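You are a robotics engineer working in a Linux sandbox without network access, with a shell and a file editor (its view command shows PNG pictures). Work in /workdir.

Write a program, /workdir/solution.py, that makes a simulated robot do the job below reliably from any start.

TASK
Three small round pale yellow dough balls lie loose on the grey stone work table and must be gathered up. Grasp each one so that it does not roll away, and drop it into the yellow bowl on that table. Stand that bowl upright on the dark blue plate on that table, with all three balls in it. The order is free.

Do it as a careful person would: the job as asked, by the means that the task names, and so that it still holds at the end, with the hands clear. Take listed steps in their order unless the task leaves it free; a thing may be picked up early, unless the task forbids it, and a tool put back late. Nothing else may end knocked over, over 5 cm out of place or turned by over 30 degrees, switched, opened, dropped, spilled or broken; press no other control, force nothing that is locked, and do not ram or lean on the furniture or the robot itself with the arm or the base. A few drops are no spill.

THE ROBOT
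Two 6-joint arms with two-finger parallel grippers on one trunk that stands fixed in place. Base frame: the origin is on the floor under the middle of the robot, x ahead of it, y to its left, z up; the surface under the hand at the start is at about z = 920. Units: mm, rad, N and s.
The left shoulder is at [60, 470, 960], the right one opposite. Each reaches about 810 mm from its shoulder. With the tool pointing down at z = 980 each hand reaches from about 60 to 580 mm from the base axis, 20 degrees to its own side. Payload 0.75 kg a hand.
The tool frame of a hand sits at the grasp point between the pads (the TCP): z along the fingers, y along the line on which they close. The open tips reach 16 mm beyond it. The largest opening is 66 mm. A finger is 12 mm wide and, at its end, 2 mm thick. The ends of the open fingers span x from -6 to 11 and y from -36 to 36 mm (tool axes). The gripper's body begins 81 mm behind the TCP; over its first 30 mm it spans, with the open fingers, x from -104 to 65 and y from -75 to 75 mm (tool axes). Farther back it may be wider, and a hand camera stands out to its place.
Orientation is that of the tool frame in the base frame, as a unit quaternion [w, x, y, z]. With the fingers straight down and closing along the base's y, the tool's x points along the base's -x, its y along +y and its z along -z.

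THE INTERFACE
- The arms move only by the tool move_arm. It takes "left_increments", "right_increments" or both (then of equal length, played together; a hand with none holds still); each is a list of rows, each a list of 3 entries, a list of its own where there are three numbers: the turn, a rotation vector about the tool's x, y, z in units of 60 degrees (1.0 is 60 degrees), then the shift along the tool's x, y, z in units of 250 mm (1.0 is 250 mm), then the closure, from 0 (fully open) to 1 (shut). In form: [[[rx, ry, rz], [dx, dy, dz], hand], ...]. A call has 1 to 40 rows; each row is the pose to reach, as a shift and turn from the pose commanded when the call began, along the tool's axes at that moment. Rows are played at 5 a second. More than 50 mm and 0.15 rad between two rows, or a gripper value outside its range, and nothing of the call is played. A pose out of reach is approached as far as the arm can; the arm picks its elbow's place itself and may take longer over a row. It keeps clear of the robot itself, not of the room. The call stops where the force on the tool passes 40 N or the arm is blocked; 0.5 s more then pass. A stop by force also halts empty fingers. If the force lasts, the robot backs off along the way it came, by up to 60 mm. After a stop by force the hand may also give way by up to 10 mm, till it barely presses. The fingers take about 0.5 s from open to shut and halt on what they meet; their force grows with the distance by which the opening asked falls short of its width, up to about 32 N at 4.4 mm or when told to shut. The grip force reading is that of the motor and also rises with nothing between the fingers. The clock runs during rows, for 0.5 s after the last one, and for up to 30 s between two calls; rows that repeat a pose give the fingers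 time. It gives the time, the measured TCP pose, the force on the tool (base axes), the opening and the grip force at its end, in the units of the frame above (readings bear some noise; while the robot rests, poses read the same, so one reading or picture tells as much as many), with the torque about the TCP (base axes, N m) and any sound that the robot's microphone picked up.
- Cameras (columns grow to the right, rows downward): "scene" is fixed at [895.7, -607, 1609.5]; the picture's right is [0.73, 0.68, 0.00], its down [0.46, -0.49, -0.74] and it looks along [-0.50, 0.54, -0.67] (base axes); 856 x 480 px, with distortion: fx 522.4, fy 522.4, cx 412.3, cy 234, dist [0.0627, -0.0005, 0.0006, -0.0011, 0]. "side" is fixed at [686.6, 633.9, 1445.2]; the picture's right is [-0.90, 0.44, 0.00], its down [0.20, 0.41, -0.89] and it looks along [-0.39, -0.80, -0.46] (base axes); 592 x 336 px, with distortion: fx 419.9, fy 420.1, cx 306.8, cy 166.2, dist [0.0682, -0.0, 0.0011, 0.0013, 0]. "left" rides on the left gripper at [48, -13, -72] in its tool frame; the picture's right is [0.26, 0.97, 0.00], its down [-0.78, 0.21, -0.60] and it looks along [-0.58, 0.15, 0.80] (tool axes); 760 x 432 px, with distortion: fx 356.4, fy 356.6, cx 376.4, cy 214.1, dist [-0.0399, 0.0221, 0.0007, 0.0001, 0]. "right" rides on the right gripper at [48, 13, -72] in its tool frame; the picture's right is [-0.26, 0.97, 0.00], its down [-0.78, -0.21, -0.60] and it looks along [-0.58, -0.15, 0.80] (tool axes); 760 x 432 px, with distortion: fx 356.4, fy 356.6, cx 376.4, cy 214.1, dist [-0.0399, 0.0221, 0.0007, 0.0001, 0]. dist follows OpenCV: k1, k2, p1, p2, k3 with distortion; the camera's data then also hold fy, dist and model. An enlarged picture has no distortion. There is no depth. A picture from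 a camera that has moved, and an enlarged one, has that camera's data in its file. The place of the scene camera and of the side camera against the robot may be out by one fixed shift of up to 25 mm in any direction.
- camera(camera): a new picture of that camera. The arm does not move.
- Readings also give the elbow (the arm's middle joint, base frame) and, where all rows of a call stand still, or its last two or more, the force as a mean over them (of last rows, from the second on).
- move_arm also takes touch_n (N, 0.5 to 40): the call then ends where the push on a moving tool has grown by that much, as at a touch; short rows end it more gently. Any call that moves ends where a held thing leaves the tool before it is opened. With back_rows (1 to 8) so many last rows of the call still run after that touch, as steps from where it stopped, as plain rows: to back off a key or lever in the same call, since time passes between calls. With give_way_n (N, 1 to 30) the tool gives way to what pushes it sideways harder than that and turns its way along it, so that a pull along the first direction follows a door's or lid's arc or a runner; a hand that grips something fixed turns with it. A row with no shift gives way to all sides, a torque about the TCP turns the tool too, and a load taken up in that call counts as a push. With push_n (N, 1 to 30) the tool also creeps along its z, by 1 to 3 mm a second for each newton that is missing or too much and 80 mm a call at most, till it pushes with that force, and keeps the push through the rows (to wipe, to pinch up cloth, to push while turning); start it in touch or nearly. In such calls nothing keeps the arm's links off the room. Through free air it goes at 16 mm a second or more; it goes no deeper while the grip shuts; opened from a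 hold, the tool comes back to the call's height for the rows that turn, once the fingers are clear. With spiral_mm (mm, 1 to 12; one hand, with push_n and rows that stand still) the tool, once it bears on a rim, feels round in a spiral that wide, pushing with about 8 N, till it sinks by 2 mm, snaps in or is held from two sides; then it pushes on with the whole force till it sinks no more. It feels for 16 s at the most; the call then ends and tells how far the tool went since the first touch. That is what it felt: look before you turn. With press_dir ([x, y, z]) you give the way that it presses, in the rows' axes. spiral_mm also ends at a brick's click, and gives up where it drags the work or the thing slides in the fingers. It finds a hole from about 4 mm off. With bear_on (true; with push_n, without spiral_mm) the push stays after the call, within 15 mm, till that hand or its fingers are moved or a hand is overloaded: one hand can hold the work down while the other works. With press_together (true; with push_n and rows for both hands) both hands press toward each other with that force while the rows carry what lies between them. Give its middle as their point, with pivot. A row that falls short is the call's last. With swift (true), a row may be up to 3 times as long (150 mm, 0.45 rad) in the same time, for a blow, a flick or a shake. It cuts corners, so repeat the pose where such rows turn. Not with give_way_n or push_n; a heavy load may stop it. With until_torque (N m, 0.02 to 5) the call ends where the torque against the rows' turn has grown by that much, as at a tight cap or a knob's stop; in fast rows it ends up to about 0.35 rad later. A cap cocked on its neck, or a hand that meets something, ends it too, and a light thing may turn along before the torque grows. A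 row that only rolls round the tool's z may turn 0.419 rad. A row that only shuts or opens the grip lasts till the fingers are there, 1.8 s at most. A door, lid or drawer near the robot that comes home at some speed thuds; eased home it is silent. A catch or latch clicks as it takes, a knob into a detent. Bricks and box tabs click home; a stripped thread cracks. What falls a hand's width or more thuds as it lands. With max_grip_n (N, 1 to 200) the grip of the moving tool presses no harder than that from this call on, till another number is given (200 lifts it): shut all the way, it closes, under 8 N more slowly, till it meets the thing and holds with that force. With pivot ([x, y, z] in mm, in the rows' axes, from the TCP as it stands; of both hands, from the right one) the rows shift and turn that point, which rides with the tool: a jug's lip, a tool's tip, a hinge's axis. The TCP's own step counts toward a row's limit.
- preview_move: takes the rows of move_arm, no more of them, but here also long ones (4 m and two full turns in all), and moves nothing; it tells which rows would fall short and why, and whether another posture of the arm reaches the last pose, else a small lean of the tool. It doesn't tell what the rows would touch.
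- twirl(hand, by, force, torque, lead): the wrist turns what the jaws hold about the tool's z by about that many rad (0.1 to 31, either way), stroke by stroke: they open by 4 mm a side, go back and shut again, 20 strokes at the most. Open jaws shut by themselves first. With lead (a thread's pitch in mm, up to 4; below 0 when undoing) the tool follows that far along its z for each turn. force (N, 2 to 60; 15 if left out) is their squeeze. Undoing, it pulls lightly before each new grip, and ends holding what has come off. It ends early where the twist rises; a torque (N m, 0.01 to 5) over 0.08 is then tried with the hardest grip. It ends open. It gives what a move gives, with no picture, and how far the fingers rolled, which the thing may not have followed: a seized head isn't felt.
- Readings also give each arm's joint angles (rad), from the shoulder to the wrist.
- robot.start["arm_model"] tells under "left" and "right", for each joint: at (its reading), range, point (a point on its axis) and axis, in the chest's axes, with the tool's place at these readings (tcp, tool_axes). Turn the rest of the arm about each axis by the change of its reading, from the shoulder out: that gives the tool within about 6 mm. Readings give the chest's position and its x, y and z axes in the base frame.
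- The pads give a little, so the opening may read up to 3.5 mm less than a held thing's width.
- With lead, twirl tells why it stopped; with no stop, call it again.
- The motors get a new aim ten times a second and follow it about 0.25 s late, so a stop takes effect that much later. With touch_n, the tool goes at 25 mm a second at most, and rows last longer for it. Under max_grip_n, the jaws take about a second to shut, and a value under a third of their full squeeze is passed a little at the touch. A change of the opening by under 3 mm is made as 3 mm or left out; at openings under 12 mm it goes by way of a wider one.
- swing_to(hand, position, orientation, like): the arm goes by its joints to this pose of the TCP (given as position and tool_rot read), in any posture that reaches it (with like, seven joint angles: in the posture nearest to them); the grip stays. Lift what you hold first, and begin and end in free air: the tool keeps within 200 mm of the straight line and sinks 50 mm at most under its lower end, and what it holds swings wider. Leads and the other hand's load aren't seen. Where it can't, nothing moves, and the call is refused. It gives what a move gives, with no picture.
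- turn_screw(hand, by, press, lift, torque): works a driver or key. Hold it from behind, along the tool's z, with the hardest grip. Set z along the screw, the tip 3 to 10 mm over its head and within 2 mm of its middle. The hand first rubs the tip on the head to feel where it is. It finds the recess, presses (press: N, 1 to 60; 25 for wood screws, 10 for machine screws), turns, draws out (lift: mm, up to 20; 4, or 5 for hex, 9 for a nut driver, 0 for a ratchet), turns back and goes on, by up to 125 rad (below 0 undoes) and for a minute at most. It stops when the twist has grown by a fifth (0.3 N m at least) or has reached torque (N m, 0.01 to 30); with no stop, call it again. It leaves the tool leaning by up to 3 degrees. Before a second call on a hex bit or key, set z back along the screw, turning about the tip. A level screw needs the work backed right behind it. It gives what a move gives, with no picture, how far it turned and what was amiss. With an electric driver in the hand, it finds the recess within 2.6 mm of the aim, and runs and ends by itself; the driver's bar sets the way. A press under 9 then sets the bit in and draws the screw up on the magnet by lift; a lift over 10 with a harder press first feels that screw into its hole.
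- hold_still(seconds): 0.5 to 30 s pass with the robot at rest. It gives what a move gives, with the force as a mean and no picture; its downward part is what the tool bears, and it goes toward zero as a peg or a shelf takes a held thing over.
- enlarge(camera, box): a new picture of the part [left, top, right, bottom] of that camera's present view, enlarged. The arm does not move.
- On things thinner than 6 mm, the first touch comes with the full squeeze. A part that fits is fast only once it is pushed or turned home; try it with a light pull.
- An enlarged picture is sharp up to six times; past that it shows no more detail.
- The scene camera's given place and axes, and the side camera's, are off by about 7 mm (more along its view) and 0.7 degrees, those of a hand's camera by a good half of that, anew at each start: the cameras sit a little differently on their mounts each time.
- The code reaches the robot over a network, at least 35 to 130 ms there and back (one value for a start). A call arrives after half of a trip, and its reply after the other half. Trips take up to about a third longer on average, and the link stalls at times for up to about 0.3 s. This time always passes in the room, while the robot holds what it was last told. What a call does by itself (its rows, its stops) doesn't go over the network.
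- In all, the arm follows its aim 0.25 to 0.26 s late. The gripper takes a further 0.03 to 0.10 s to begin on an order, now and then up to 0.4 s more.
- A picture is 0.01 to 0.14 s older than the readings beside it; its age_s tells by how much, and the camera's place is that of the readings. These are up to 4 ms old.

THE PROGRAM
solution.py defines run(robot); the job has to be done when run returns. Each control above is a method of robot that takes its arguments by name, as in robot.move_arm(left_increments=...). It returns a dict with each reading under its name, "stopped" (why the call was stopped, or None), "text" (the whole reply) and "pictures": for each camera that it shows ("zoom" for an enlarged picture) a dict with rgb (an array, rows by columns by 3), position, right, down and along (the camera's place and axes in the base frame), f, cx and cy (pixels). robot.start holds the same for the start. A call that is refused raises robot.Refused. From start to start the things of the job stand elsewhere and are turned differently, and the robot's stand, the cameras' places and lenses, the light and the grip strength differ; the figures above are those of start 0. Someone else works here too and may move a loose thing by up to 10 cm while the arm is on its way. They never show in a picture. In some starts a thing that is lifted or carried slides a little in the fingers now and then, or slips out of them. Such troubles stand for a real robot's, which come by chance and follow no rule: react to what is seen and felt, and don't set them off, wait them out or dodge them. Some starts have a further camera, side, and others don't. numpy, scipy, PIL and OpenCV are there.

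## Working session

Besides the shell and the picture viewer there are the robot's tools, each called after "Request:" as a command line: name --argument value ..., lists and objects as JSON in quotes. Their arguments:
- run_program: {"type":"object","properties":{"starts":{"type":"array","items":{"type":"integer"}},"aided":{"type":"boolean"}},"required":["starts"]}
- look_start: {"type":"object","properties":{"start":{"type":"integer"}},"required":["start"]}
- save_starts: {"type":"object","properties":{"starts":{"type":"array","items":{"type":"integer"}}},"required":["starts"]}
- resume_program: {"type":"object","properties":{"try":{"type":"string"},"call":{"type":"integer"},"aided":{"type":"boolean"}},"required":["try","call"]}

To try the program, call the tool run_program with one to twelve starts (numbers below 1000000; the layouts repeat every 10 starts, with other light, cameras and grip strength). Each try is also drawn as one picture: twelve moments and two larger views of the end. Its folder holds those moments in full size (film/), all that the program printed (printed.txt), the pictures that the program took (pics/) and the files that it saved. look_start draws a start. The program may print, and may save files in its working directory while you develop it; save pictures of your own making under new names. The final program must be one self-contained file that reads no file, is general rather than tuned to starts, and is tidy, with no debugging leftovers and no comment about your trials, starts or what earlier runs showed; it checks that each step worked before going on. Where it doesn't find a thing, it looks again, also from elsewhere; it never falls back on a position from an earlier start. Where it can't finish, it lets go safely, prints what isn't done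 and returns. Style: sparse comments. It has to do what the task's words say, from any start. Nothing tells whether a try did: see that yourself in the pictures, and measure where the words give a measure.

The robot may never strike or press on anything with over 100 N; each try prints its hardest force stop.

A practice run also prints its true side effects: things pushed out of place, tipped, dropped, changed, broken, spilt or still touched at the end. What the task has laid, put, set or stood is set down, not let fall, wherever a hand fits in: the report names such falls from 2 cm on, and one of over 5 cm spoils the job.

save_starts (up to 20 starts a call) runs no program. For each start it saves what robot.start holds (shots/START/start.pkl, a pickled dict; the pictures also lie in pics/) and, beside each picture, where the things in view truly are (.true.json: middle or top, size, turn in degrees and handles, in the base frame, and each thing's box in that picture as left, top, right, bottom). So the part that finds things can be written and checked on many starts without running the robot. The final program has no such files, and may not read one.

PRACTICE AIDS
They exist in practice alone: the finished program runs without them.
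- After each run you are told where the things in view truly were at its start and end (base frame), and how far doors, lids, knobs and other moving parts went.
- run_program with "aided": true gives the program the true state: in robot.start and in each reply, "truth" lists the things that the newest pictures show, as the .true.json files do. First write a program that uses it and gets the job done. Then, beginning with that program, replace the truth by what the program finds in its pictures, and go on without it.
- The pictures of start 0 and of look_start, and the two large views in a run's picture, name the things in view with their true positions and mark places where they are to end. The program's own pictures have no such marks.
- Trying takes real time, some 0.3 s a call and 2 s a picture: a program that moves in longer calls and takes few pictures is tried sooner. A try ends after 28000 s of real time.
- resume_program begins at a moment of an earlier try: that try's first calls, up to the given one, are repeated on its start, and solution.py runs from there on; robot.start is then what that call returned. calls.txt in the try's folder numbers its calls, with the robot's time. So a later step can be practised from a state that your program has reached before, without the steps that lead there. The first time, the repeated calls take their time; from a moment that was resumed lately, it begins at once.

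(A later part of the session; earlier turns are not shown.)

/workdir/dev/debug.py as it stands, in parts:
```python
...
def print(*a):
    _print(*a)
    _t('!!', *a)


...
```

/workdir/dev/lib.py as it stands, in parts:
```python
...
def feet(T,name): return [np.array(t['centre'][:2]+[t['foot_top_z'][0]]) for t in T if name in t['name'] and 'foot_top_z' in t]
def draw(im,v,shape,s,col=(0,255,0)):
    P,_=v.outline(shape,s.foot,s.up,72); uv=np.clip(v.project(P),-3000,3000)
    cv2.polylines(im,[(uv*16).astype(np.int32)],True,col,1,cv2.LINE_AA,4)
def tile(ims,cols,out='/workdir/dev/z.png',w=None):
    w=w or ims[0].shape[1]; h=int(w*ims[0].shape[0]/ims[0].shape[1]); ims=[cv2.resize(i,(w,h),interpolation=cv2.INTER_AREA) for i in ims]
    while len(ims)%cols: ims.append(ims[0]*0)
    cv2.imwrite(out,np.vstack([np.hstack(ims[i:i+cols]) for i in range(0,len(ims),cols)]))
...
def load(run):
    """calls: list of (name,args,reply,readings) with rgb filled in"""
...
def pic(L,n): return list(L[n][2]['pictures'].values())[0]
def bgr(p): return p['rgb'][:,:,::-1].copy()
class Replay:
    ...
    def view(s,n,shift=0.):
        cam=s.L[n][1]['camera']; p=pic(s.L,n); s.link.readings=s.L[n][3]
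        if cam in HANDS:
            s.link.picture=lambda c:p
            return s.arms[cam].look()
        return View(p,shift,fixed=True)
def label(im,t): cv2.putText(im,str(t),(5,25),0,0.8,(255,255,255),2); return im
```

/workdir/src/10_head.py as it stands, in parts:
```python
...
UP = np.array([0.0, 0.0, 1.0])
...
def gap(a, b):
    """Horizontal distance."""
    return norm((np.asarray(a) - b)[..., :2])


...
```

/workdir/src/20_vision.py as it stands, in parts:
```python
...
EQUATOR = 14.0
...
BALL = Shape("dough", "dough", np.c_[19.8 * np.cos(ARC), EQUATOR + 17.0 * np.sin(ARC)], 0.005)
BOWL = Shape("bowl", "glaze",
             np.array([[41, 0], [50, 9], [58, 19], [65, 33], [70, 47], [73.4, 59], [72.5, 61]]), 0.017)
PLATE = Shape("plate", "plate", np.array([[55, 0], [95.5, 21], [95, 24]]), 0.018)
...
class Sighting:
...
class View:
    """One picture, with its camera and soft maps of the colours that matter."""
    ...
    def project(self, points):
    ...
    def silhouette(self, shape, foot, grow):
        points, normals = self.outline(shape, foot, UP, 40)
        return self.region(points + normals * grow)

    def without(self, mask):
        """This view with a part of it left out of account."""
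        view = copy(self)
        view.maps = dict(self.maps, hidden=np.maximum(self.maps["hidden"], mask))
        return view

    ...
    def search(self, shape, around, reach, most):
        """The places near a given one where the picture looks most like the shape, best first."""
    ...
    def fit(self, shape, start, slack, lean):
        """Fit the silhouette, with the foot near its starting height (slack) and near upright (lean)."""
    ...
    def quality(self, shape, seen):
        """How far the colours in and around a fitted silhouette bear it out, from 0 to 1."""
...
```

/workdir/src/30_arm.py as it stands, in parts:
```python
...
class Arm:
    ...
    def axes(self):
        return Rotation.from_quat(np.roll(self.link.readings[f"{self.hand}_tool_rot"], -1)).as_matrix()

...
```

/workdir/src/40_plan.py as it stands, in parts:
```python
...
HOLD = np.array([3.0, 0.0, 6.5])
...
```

```bash
cd /workdir; cat >> dev/lib.py <<'E'
import re
SH={'ball':BALL,'bowl':BOWL,'plate':PLATE}
def trace(run):
    f=f'/workdir/runs/{run}/trace.txt'
    return open(f if os.path.exists(f) else f'/workdir/runs/{run}/printed.txt').read().split('\n')
def finds(run):
    """(call, method, cam kind, shape name, ok, around, stage)"""
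    n=0; stage=''; out=[]; pics={}
    for l in trace(run):
        m=re.match(r"\s+#(\d+) camera {'camera': '(\w+)'",l)
        if m: pics['scene' if m[2]=='scene' else 'hand']=int(m[1])
        if l.startswith('=='): stage=l.split()[1]
        m=re.match(r"\s+(find|glimpse) (hand|scene) (\w+) (None near )?\[([^\]]*)\](?: d \[([^\]]*)\])?",l)
        if m:
            p=np.array(m[5].split(),float)
            out.append((pics[m[2]],m[1],m[2],m[3],not m[4],p if m[4] else p-np.array(m[6].split(),float),stage))
    return out
def masked(rp,n,stage):
    v=rp.view(n); a=rp.arms[rp.L[n][1]['camera']]
    if 30<a.width<46 and stage=='drop_ball': v=v.without(v.silhouette(BALL,a.position+a.axes@HOLD-UP*EQUATOR,8))
    return v
E
cat > dev/t7.py <<'E'
exec(open('dev/lib.py').read())
ims=[]; name=sys.argv[1]; sh=SH[name]
for run in sys.argv[2:]:
    L=load(run); rp=Replay(L); seen=[]
    for n,m,cam,nm,ok,ar,stage in finds(run):
        if ok or cam!='hand' or nm!=name or any(st==stage and gap(a,ar)<25 for st,a in seen): continue
        seen.append((stage,ar)); v=masked(rp,n,stage); im=bgr(pic(L,n)); draw(im,v,sh,Sighting(ar,UP,0),(0,0,255))
        pl=v.search(sh,ar,45,3); out=[]
        for p in pl:
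            f=v.fit(sh,p,6 if sh is BOWL else 12,.05)
            out.append((p-ar,f and (f.foot-ar,round(f.support,2),round(float(v.quality(sh,f)),2))))
            if f: draw(im,v,sh,f)
        print(run,n,stage,out); ims.append(label(im,f'{run[-2:]} {n}'))
tile(ims[:15],3,w=520)
E
python3 dev/t7.py bowl 007_start{2,3,5,6,9,13} | sed 's/np.float64//g;s/array//g'
```

```text
007_start2 72 drop_ball [(([ 12.1, -20.5,   0. ]), (([ 4.6, -3.6,  2.3]), (0.28), 0.0))]
007_start3 76 drop_ball [(([-12.4, -20.5,   0. ]), None)]
007_start3 357 pick_bowl [(([-36.8, -20.5,   0. ]), None)]
007_start5 22 drop_ball [(([-20.5, -28.7,   0. ]), None)]
007_start6 40 drop_ball [(([ 12.1, -12.4,   0. ]), (([-0.1,  7.5,  2.6]), (0.22), 0.0))]
007_start6 247 pick_bowl [(([ 3.9, -4.2,  0. ]), (([-7.7,  2.2,  1.6]), (0.17), 0.0))]
007_start9 47 drop_ball [(([  3.9, -12.4,   0. ]), (([3. , 3.7, 2.6]), (0.22), 0.0))]
007_start13 82 drop_ball [(([-12.4, -20.5,   0. ]), (([-15.1, -13.4,  -0.2]), (0.07), 0.0))]
```

View /workdir/dev/z.png

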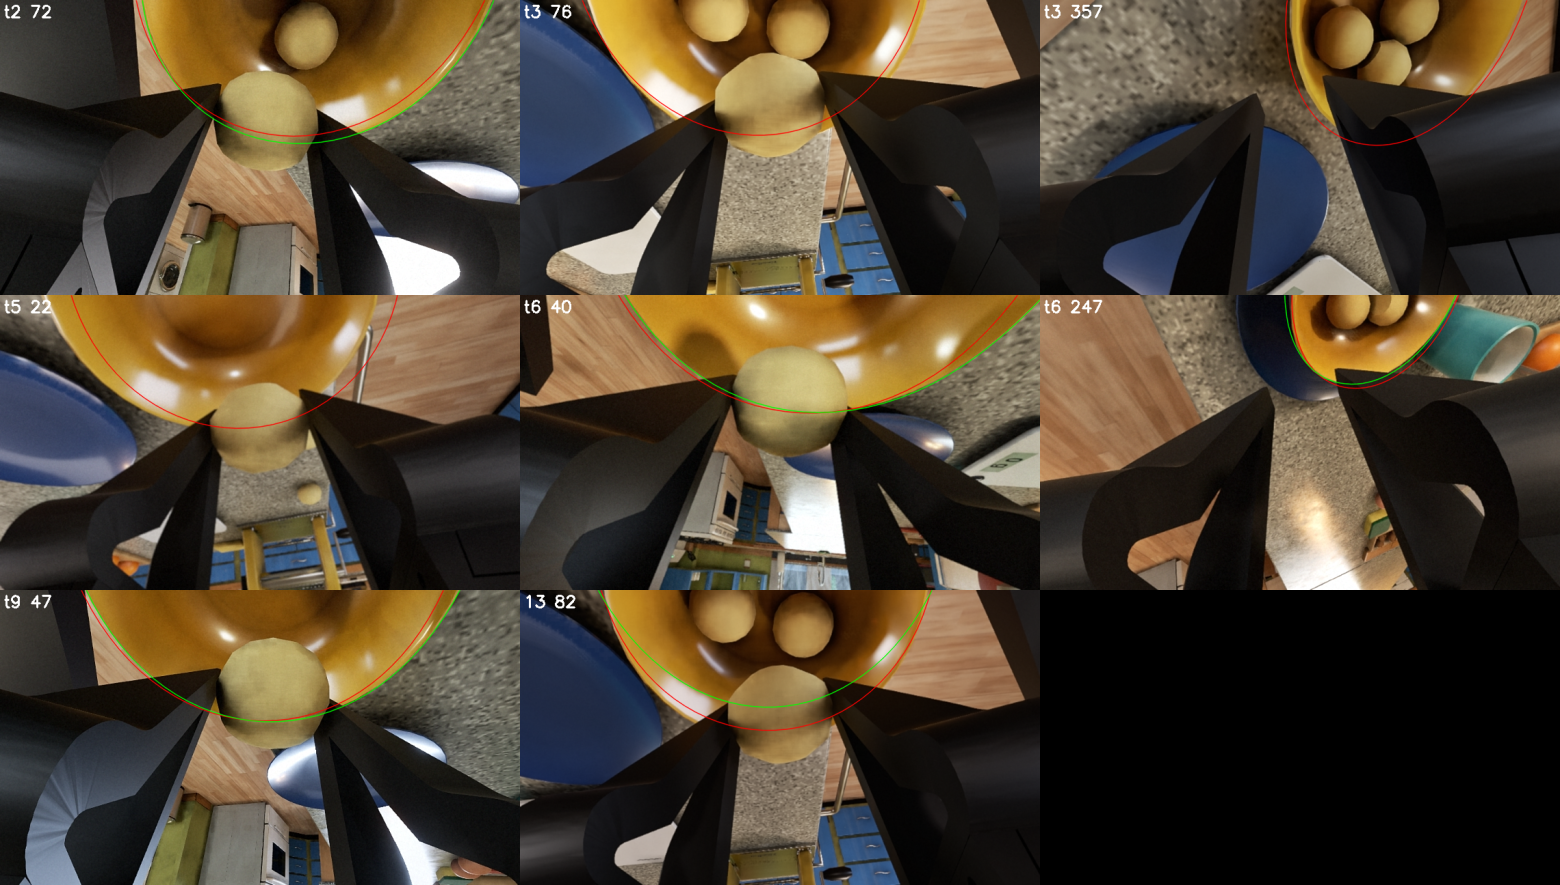

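```bash
cd /workdir; python3 dev/t7.py ball 007_start{1,5,6,7,9,13,3} | sed 's/np.float64//g;s/array//g'
```

```text
007_start1 59 pick_ball [(([-12., -21.,   0.]), (([-11.5, -17.7,  -0.2]), (0.74), 0.0))]
007_start1 67 pick_ball []
007_start5 47 pick_ball [(([-39., -21.,   0.]), (([-44.6, -40.7,   3.2]), (0.54), 0.99))]
007_start5 87 pick_ball []
007_start6 16 pick_ball [(([33., 30.,  0.]), (([43.5, 36.7, -3.1]), (0.85), 1.0))]
007_start7 39 pick_ball [(([-6.,  3.,  0.]), (([-4.4,  1.7,  1.3]), (0.58), 0.28))]
007_start9 73 pick_ball [(([  0., -45.,   0.]), (([  3. , -48.5,  -0.5]), (0.38), 0.57))]
007_start13 35 pick_ball []
007_start13 139 pick_ball [(([33., 30.,  0.]), (([40.6, 43. ,  1.6]), (0.9), 0.9))]
```

View /workdir/dev/z.png

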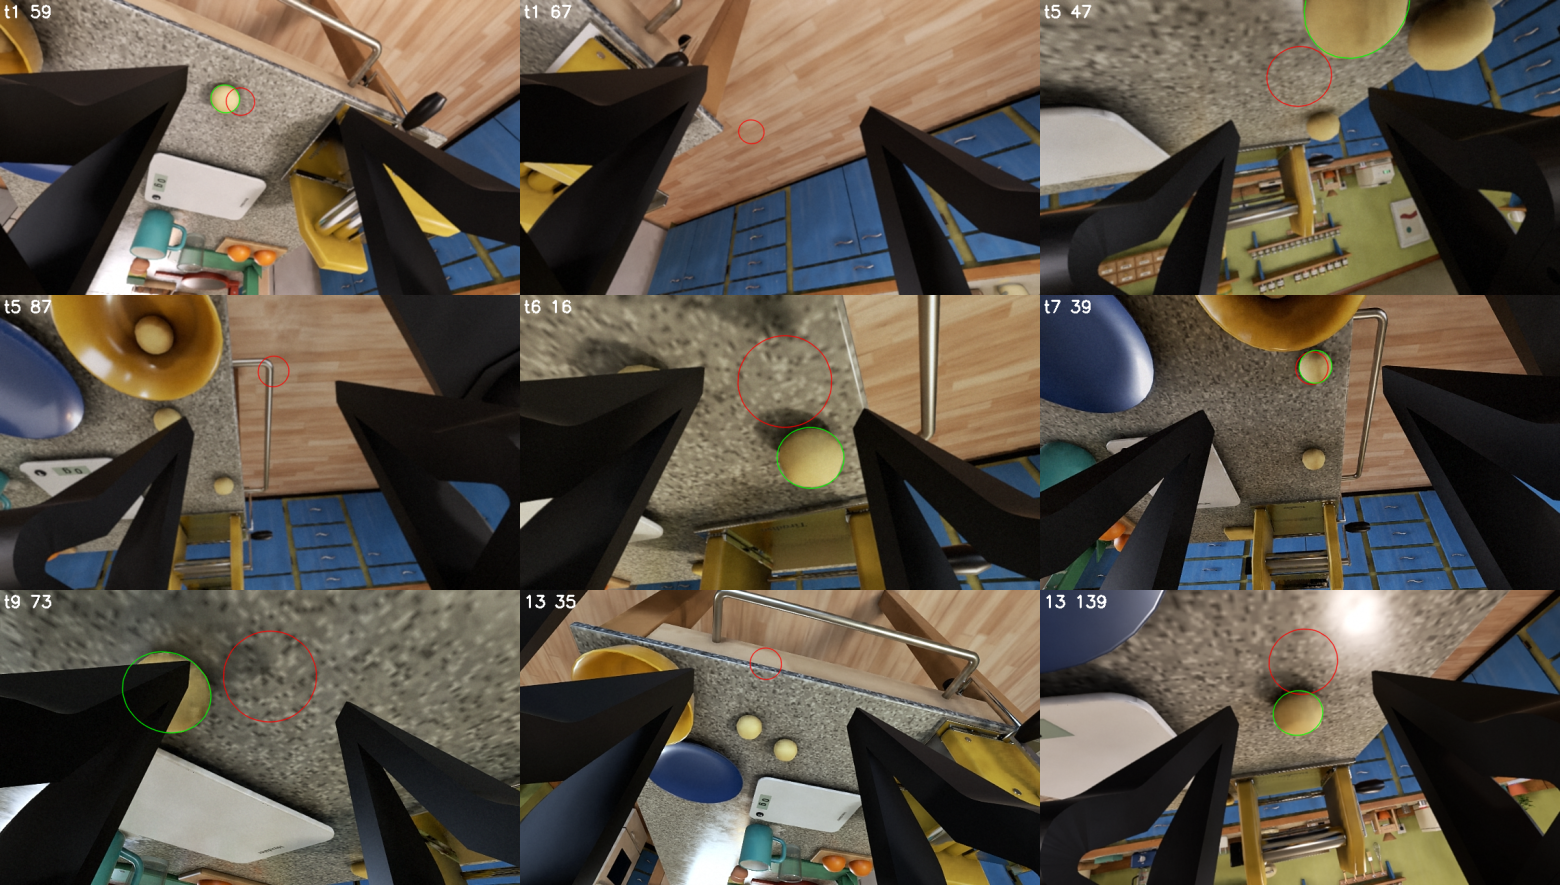

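```bash
cd /workdir; sed -n '/== pick_bowl/,$p' runs/007_start6/printed.txt | cut -c1-170 | grep -v "loose" | head -50; echo; sed -n '/== pick_bowl/,$p' runs/007_start8/printed.txt | cut -c1-170 | grep -v loose | head -38; python3 - <<'E'
exec(open('dev/lib.py').read())
for s in (1,2,3,5,6,7,8,9,13):
    L=load(f'007_start{s}'); prev={}
    for n,(name,a,o,r) in enumerate(L):
        for nm in ('bowl','plate'):
            f=feet(o.get('truth') or [],nm)
            if f:
                if nm in prev and gap(prev[nm][1],f[0])>15: print(s,nm,prev[nm][0],n,prev[nm][1],f[0],end=' | ')
                prev[nm]=(n,f[0])
    print()
E
```

```text
== pick_bowl after #210 t=312
   #211 right go [ 293.8 -150.6 1150. ] miss [-1.6  0.6 -1.1] 0.3deg tilt 10 w 66.0 F [ 9.2 15.3 10.8]
      #212 camera {'camera': 'right'}
   #213 right opening (26.0,) {} -> 26.0 grip 0.0
   #214 right go [ 372.5 -177.1 1089.7] miss [-1.   0.2 -2.5] 0.2deg tilt 19 w 26.0 F [2.7 2.4 7.8]
      #215 camera {'camera': 'right'}
      find hand bowl [353.6 -64.3 922.1] d [0.7 5.6 2.1] q 0.69 sup 0.28 lean 1 err [-2.4 -4.3  2.1]
   #216 right go [ 369.7 -149.  1025.7] miss [ 1.4 -1.4  0.2] 0.1deg tilt 19 w 26.0 F [1.9 0.7 6.4]
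      #217 camera {'camera': 'right'}
      find hand bowl [356.8 -65.  922. ] d [ 3.2 -0.7 -0.1] q 0.69 sup 0.28 lean 1 err [ 0.8 -5.   2. ]
   #218 right go [ 370.2 -132.   973.5] miss [-1.2 -0.3  1.3] 0.4deg tilt 19 w 26.0 F [3.4 1.4 6.6]
      #219 camera {'camera': 'right'}
   #220 right opening (0,) {} -> 2.9 grip 32.2
== carry_bowl after #220 t=324 right   
   #221 right go [ 368.3 -131.7 1016.4] miss [ 0.7  0.  -6.8] 1.4deg tilt 19 w 2.9 F [  1.   -0.2 -13.4]
      #222 camera {'camera': 'scene'}
      find scene plate [ 562.  -182.3  920. ] d [-0.2  0.5  0. ] q 0.88 sup 0.88 lean 1 err [-0.  -2.3  0. ]
   #223 right go [ 545.4 -248.  1016.4] miss [-1.4  3.6 -0.6] 1.1deg tilt 19 w 3.0 F [-22.7  -5.3  -9.9]
      #224 camera {'camera': 'right'}
      glimpse hand plate None near [ 562.  -182.3  920. ]
      #225 camera {'camera': 'scene'}
      glimpse scene plate None near [ 562.  -182.3  920. ]
   #226 right go [ 368.3 -131.7 1016.4] miss [ 2.3 -4.  -1.6] 0.7deg tilt 19 w 3.7 F [17.7 13.6  1.9]
      #227 camera {'camera': 'scene'}
      find scene plate [ 655.8 -244.3  920. ] d [ 93.9 -62.    0. ] q 0.75 sup 0.74 lean 1 err [-0.2 -1.3  0. ]
   #228 right go [ 609.5 -293.6 1016.4] miss [-0.6  1.   0.6] 0.1deg tilt 19 w 3.4 F [-28.6  -6.7 -12.1]
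      #229 camera {'camera': 'right'}
      glimpse hand plate None near [ 655.8 -244.3  920. ]
      #230 camera {'camera': 'scene'}
      glimpse scene plate [ 660.9 -246.3  920. ] d [ 5. -2.  0.] q 0.00 sup 0.24 lean 0 err [-0.1  0.7  0. ]
   #231 right go [ 612.  -294.6 1012.4] miss [0.5 1.  1.7] 0.2deg tilt 19 w 3.2 F [-27.1  -5.9  -9.3]
      #234 camera {'camera': 'right'}
== let_go after #234 t=345
   #235 right opening (26.0,) {} -> 25.9 grip 0.0
   #237 right opening (66.0,) {} -> 65.9 grip 0.1
== survey after #237 t=349
   #238 right go [ 309.9 -470.  1160. ] miss [-1.5 -1.4  1. ] 0.9deg tilt 10 w 65.9 F [11.1  0.6  7.8]
      #239 camera {'camera': 'scene'}
      find scene bowl [ 652.2 -242.3  920. ] d [-6.2  3.1  0. ] q 1.00 sup 0.76 lean 1 err [  0.2 -19.3  -5. ]
      find scene plate None near [ 658.4 -245.3  920. ]
   #240 right go [ 558.2 -267.  1150. ] miss [-46.4 -16.   -0.4] 0.2deg tilt 10 w 65.9 F [-23.9 -10.4 -19.1]
      #241 camera {'camera': 'right'}
      find hand bowl [ 644.6 -225.   932.5] d [-6.2  4.3  1.5] q 1.00 sup 0.78 lean 5 err [-7.4 -2.   7.5]
      #242 camera {'camera': 'scene'}
      find scene bowl [ 652. -242.  920.] d [  1.2 -12.7   0. ] q 1.00 sup 0.78 lean 1 err [  0. -19.  -5.]
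      find scene plate None near [ 658.4 -245.3  920. ]
      glimpse hand plate [ 658.2 -254.   915.7] d [  7.7 -25.2  -4.3] q 0.00 sup 0.19 lean 1 err [-2.8 -7.  -4.3]
== pick_bowl after #242 t=356
   #243 right go [ 557.9 -266.6 1150. ] miss [-45.7 -16.9  -0.5] 0.3deg tilt 10 w 65.9 F [-23.7  -9.4 -19.2]
      #244 camera {'camera': 'right'}

== pick_bowl after #83 t=117
   #84 right go [ 308.7 -235.  1150. ] miss [ 0.8  0.4 -0.4] 0.3deg tilt 10 w 65.9 F [-5.2 -5.9 -6.5]
      #85 camera {'camera': 'right'}
   #86 right opening (26.0,) {} -> 26.1 grip 0.1
   #87 right go [ 261.9 -239.7 1045. ] miss [-1.4  0.   3. ] 0.2deg tilt 53 w 26.1 F [6.9 7.8 6. ]
      #88 camera {'camera': 'right'}
      find hand bowl [ 378.2 -164.6  913.3] d [-3.2  1.6 -6.7] q 0.98 sup 0.54 lean 3 err [-2.8 -2.6 -6.7]
   #89 right go [ 288.1 -190.9  995.7] miss [ 0.  -1.6 -4.6] 0.7deg tilt 53 w 26.1 F [ -7.5 -10.    0.1]
      #90 camera {'camera': 'right'}
      find hand bowl [ 377.1 -151.8  915.9] d [-1.1 12.8  2.7] q 0.49 sup 0.54 lean 2 err [-3.9 10.2 -4.1]
   #91 right go [ 310.  -140.9  964.9] miss [ 0.3 -0.8 -0.9] 0.5deg tilt 53 w 25.7 F [ -8.  -11.9   3. ]
      #92 camera {'camera': 'right'}
   #93 right opening (0,) {} -> 0.0 grip 15.8
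Looking again: the fingers missed the bowl's rim.
== let_go after #93 t=129
   #94 right opening (26.0,) {} -> 25.7 grip 0.1
   #96 right opening (66.0,) {} -> 65.9 grip 0.2
== survey after #96 t=134
   #97 right go [ 310.1 -470.  1160. ] miss [ 1.5  5.8 -1.4] 2.6deg tilt 10 w 65.9 F [-6.7  1.3 -9.7]
      #98 camera {'camera': 'scene'}
      find scene bowl [ 408.  -148.1  920. ] d [27.5 13.1  0. ] q 0.92 sup 0.85 lean 3 err [-1.   0.9  0. ]
      find scene plate [ 710.6 -139.4  920. ] d [ 1. -1.  0.] q 0.69 sup 0.61 lean 1 err [ 1.6 -1.4  0. ]
   #99 right go [ 334.6 -216.1 1150. ] miss [-2.4  1.3 -1.5] 1.1deg tilt 10 w 65.9 F [ -7.7  -8.  -11.4]
      #100 camera {'camera': 'right'}
      find hand bowl [ 417.1 -169.4  922.3] d [  9.1 -21.2   2.3] q 0.91 sup 0.89 lean 3 err [  8.1 -20.4   2.3]
      #101 camera {'camera': 'scene'}
      find scene bowl [ 407.7 -148.3  920. ] d [-0.3 -0.2  0. ] q 0.92 sup 0.83 lean 3 err [-1.3  0.7  0. ]
      find scene plate [ 710.4 -139.3  920. ] d [-0.2  0.1  0. ] q 0.69 sup 0.60 lean 1 err [ 1.4 -1.3  0. ]
== pick_bowl after #101 t=142
   #102 right go [ 334.4 -216.5 1150. ] miss [-1.5 -0.3 -0.1] 0.3deg tilt 10 w 65.9 F [12.2 12.6 11.8]
      #103 camera {'camera': 'right'}
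   #104 right opening (26.0,) {} -> 26.1 grip 0.1
   #105 right go [ 287.5 -220.7 1045. ] miss [ 2.6 -1.1  4. ] 0.5deg tilt 53 w 26.1 F [8.6 8.4 4.5]
      #106 camera {'camera': 'right'}
      find hand bowl [ 414.6 -158.8  916.3] d [  6.8 -10.2  -3.7] q 0.54 sup 0.25 lean 5 err [ 5.6 -9.8 -3.7]
   #107 right go [ 324.2 -184.1  998.7] miss [ 1.   0.7 -4.4] 0.4deg tilt 53 w 26.1 F [-7.8 -9.9  0.4]
      #108 camera {'camera': 'right'}
      find hand bowl [ 401.1 -139.6  916.2] d [-13.5  19.2  -0.1] q 1.00 sup 0.44 lean 2 err [-7.9  9.4 -3.8]
1 bowl 140 141 [ 375. -138.  953.] [ 535. -282.  958.] | 
2 bowl 236 237 [350.  14. 942.] [ 579. -140.  943.] | 

5 bowl 189 190 [ 395. -118.  952.] [ 599. -225.  956.] | 
6 bowl 222 223 [346. -62. 953.] [ 539. -167.  926.] | 6 plate 222 223 [ 562. -180.  920.] [ 656. -243.  920.] | 6 bowl 225 226 [ 539. -167.  926.] [340. -70. 913.] | 6 bowl 227 228 [340. -70. 913.] [ 639. -225.  918.] | 
7 bowl 116 117 [320. -98. 954.] [ 545. -236.  958.] | 
8 bowl 90 91 [ 381. -162.  920.] [ 408. -149.  920.] | 8 bowl 108 109 [ 409. -149.  920.] [ 425. -134.  912.] | 8 bowl 116 117 [ 412. -149.  940.] [ 717. -148.  934.] | 

13 bowl 184 185 [336. -77. 953.] [ 511. -170.  958.] | 
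```

```bash
cd /workdir; python3 - <<'E'
exec(open('dev/lib.py').read())
ims=[]
for run,ns in (('007_start6',(222,224,225,227,229,230)),('007_start8',(90,92,112,116,119,120))):
    L=load(run)
    for n in ns:
        im=bgr(pic(L,n))
        if L[n][1]['camera']=='scene':
            v=View(pic(L,n)); c=v.project(feet(L[n][2]['truth'],'bowl')[0][None]+UP*30)[0].astype(int); c=np.clip(c,[150,85],v.size-[150,85]); im=cv2.resize(im[c[1]-85:c[1]+85,c[0]-150:c[0]+150],(760,432))
        ims.append(label(im,f'{run[-1]} {n}'))
    for n in range(ns[0]-2,ns[-1]+5):
        t=[t for t in L[n][2].get('truth') or [] if 'bowl' in t['name']]
        if t: print(n,L[n][0],t[0]['centre'],t[0]['foot_top_z'],t[0].get('tilt'),np.array(L[n][3]['right_position']),L[n][3]['right_width'])
    print(t)
tile(ims,3,w=520)
E
```

```text
220 move_arm [346.0, -61.0, 953.0] [918.0, 988.0] 3 [ 368.3 -131.7  974.4] 2.9
221 move_arm [346.0, -62.0, 986.0] [953.0, 1019.0] 2 [ 369.  -131.7 1009.6] 2.9
222 camera [346.0, -62.0, 986.0] [953.0, 1019.0] 2 [ 369.  -131.7 1009.6] 2.9
223 move_arm [539.0, -167.0, 974.0] [926.0, 1023.0] 10 [ 544.  -244.4 1015.8] 3.0
224 camera [539.0, -167.0, 975.0] [926.0, 1023.0] 10 [ 544.  -244.4 1015.8] 3.0
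225 camera [539.0, -167.0, 975.0] [926.0, 1023.0] 10 [ 544.  -244.4 1015.8] 3.0
226 move_arm [340.0, -70.0, 961.0] [913.0, 1009.0] 14 [ 370.6 -135.7 1014.8] 3.7
227 camera [340.0, -70.0, 961.0] [913.0, 1009.0] 14 [ 370.6 -135.7 1014.8] 3.7
228 move_arm [639.0, -225.0, 969.0] [918.0, 1019.0] 13 [ 608.9 -292.6 1017. ] 3.4
229 camera [639.0, -225.0, 969.0] [918.0, 1019.0] 13 [ 608.9 -292.6 1017. ] 3.4
230 camera [639.0, -225.0, 969.0] [918.0, 1019.0] 13 [ 608.9 -292.6 1017. ] 3.4
231 move_arm [644.0, -226.0, 968.0] [918.0, 1018.0] 12 [ 612.5 -293.6 1014.1] 3.2
232 move_arm [650.0, -224.0, 965.0] [922.0, 1009.0] 9 [ 611.8 -294.5  997.5] 2.9
233 move_arm [650.0, -223.0, 965.0] [922.0, 1008.0] 8 [ 612.  -294.1  997.7] 2.9
234 camera [650.0, -223.0, 965.0] [922.0, 1008.0] 8 [ 612.  -294.1  997.7] 2.9
[{'name': 'egg bowl', 'centre': [650.0, -223.0, 965.0], 'size': [150.0, 143.0, 61.0], 'yaw': -75.0, 'tilt': 8, 'foot_top_z': [922.0, 1008.0]}]
88 camera [381.0, -162.0, 950.0] [920.0, 981.0] 0 [ 260.5 -239.7 1048. ] 26.1
89 move_arm [381.0, -162.0, 950.0] [920.0, 981.0] 0 [ 288.1 -192.5  991.1] 26.1
90 camera [381.0, -162.0, 950.0] [920.0, 981.0] 0 [ 288.1 -192.5  991.1] 26.1
91 move_arm [408.0, -149.0, 950.0] [920.0, 981.0] 0 [ 310.3 -141.7  964. ] 25.7
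92 camera [408.0, -149.0, 950.0] [920.0, 981.0] 0 [ 310.3 -141.7  964. ] 25.7
93 move_arm [408.0, -148.0, 950.0] [920.0, 981.0] 0 [ 310.6 -141.   963.7] 0.0
94 move_arm [409.0, -148.0, 951.0] [920.0, 981.0] 0 [ 310.9 -140.1  964.6] 25.7
95 move_arm [409.0, -149.0, 950.0] [920.0, 981.0] 0 [ 283.8 -177.9 1004.6] 26.1
96 move_arm [409.0, -149.0, 950.0] [920.0, 981.0] 0 [ 283.  -178.  1004.2] 65.9
97 move_arm [409.0, -149.0, 950.0] [920.0, 981.0] 0 [ 311.6 -464.2 1158.6] 65.9
98 camera [409.0, -149.0, 950.0] [920.0, 981.0] 0 [ 311.6 -464.2 1158.6] 65.9
99 move_arm [409.0, -149.0, 950.0] [920.0, 981.0] 0 [ 332.2 -214.8 1148.5] 65.9
100 camera [409.0, -149.0, 950.0] [920.0, 981.0] 0 [ 332.2 -214.8 1148.5] 65.9
101 camera [409.0, -149.0, 950.0] [920.0, 981.0] 0 [ 332.2 -214.8 1148.5] 65.9
102 move_arm [409.0, -149.0, 950.0] [920.0, 981.0] 0 [ 332.9 -216.8 1149.9] 65.9
103 camera [409.0, -149.0, 950.0] [920.0, 981.0] 0 [ 332.9 -216.8 1149.9] 65.9
104 move_arm [409.0, -149.0, 950.0] [920.0, 981.0] 0 [ 333.5 -217.7 1149.7] 26.1
105 move_arm [409.0, -149.0, 950.0] [920.0, 981.0] 0 [ 290.1 -221.8 1049. ] 26.1
106 camera [409.0, -149.0, 950.0] [920.0, 981.0] 0 [ 290.1 -221.8 1049. ] 26.1
107 move_arm [409.0, -149.0, 950.0] [920.0, 981.0] 0 [ 325.2 -183.4  994.3] 26.1
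108 camera [409.0, -149.0, 950.0] [920.0, 981.0] 0 [ 325.2 -183.4  994.3] 26.1
109 move_arm [425.0, -134.0, 957.0] [912.0, 1002.0] 8 [ 334.4 -125.2  978.2] 26.5
110 move_arm [415.0, -139.0, 966.0] [897.0, 1035.0] 24 [ 332.8 -128.7  959.7] 26.1
111 move_arm [417.0, -137.0, 964.0] [902.0, 1025.0] 19 [ 334.7 -130.1  963.9] 26.1
112 camera [417.0, -137.0, 964.0] [902.0, 1025.0] 19 [ 334.7 -130.1  963.9] 26.1
113 move_arm [416.0, -145.0, 963.0] [907.0, 1019.0] 18 [ 338.3 -130.8  970.3] 5.1
114 move_arm [408.0, -148.0, 985.0] [932.0, 1038.0] 13 [ 334.8 -131.5 1002.9] 3.1
115 move_arm [412.0, -149.0, 994.0] [940.0, 1047.0] 14 [ 339.1 -131.8 1010.3] 3.1
116 camera [412.0, -149.0, 994.0] [940.0, 1047.0] 14 [ 339.1 -131.8 1010.3] 3.1
117 move_arm [717.0, -148.0, 988.0] [934.0, 1043.0] 15 [ 650.5 -111.6 1003.3] 3.1
118 move_arm [718.0, -148.0, 992.0] [938.0, 1047.0] 15 [ 651.4 -112.1 1006.6] 3.1
119 camera [718.0, -148.0, 992.0] [938.0, 1047.0] 15 [ 651.4 -112.1 1006.6] 3.1
120 camera [718.0, -148.0, 992.0] [938.0, 1047.0] 15 [ 651.4 -112.1 1006.6] 3.1
121 move_arm [717.0, -149.0, 992.0] [937.0, 1047.0] 15 [ 651.2 -112.3 1006.3] 3.1
122 move_arm [717.0, -149.0, 971.0] [915.0, 1026.0] 16 [ 649.6 -110.3  983.1] 3.1
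123 move_arm [717.0, -149.0, 971.0] [915.0, 1027.0] 16 [ 650.1 -110.1  983.3] 3.1
124 camera [717.0, -149.0, 971.0] [915.0, 1027.0] 16 [ 650.1 -110.1  983.3] 3.1
[{'name': 'egg bowl', 'centre': [717.0, -149.0, 971.0], 'size': [150.0, 143.0, 61.0], 'yaw': -159.0, 'tilt': 16, 'foot_top_z': [915.0, 1027.0]}]
```

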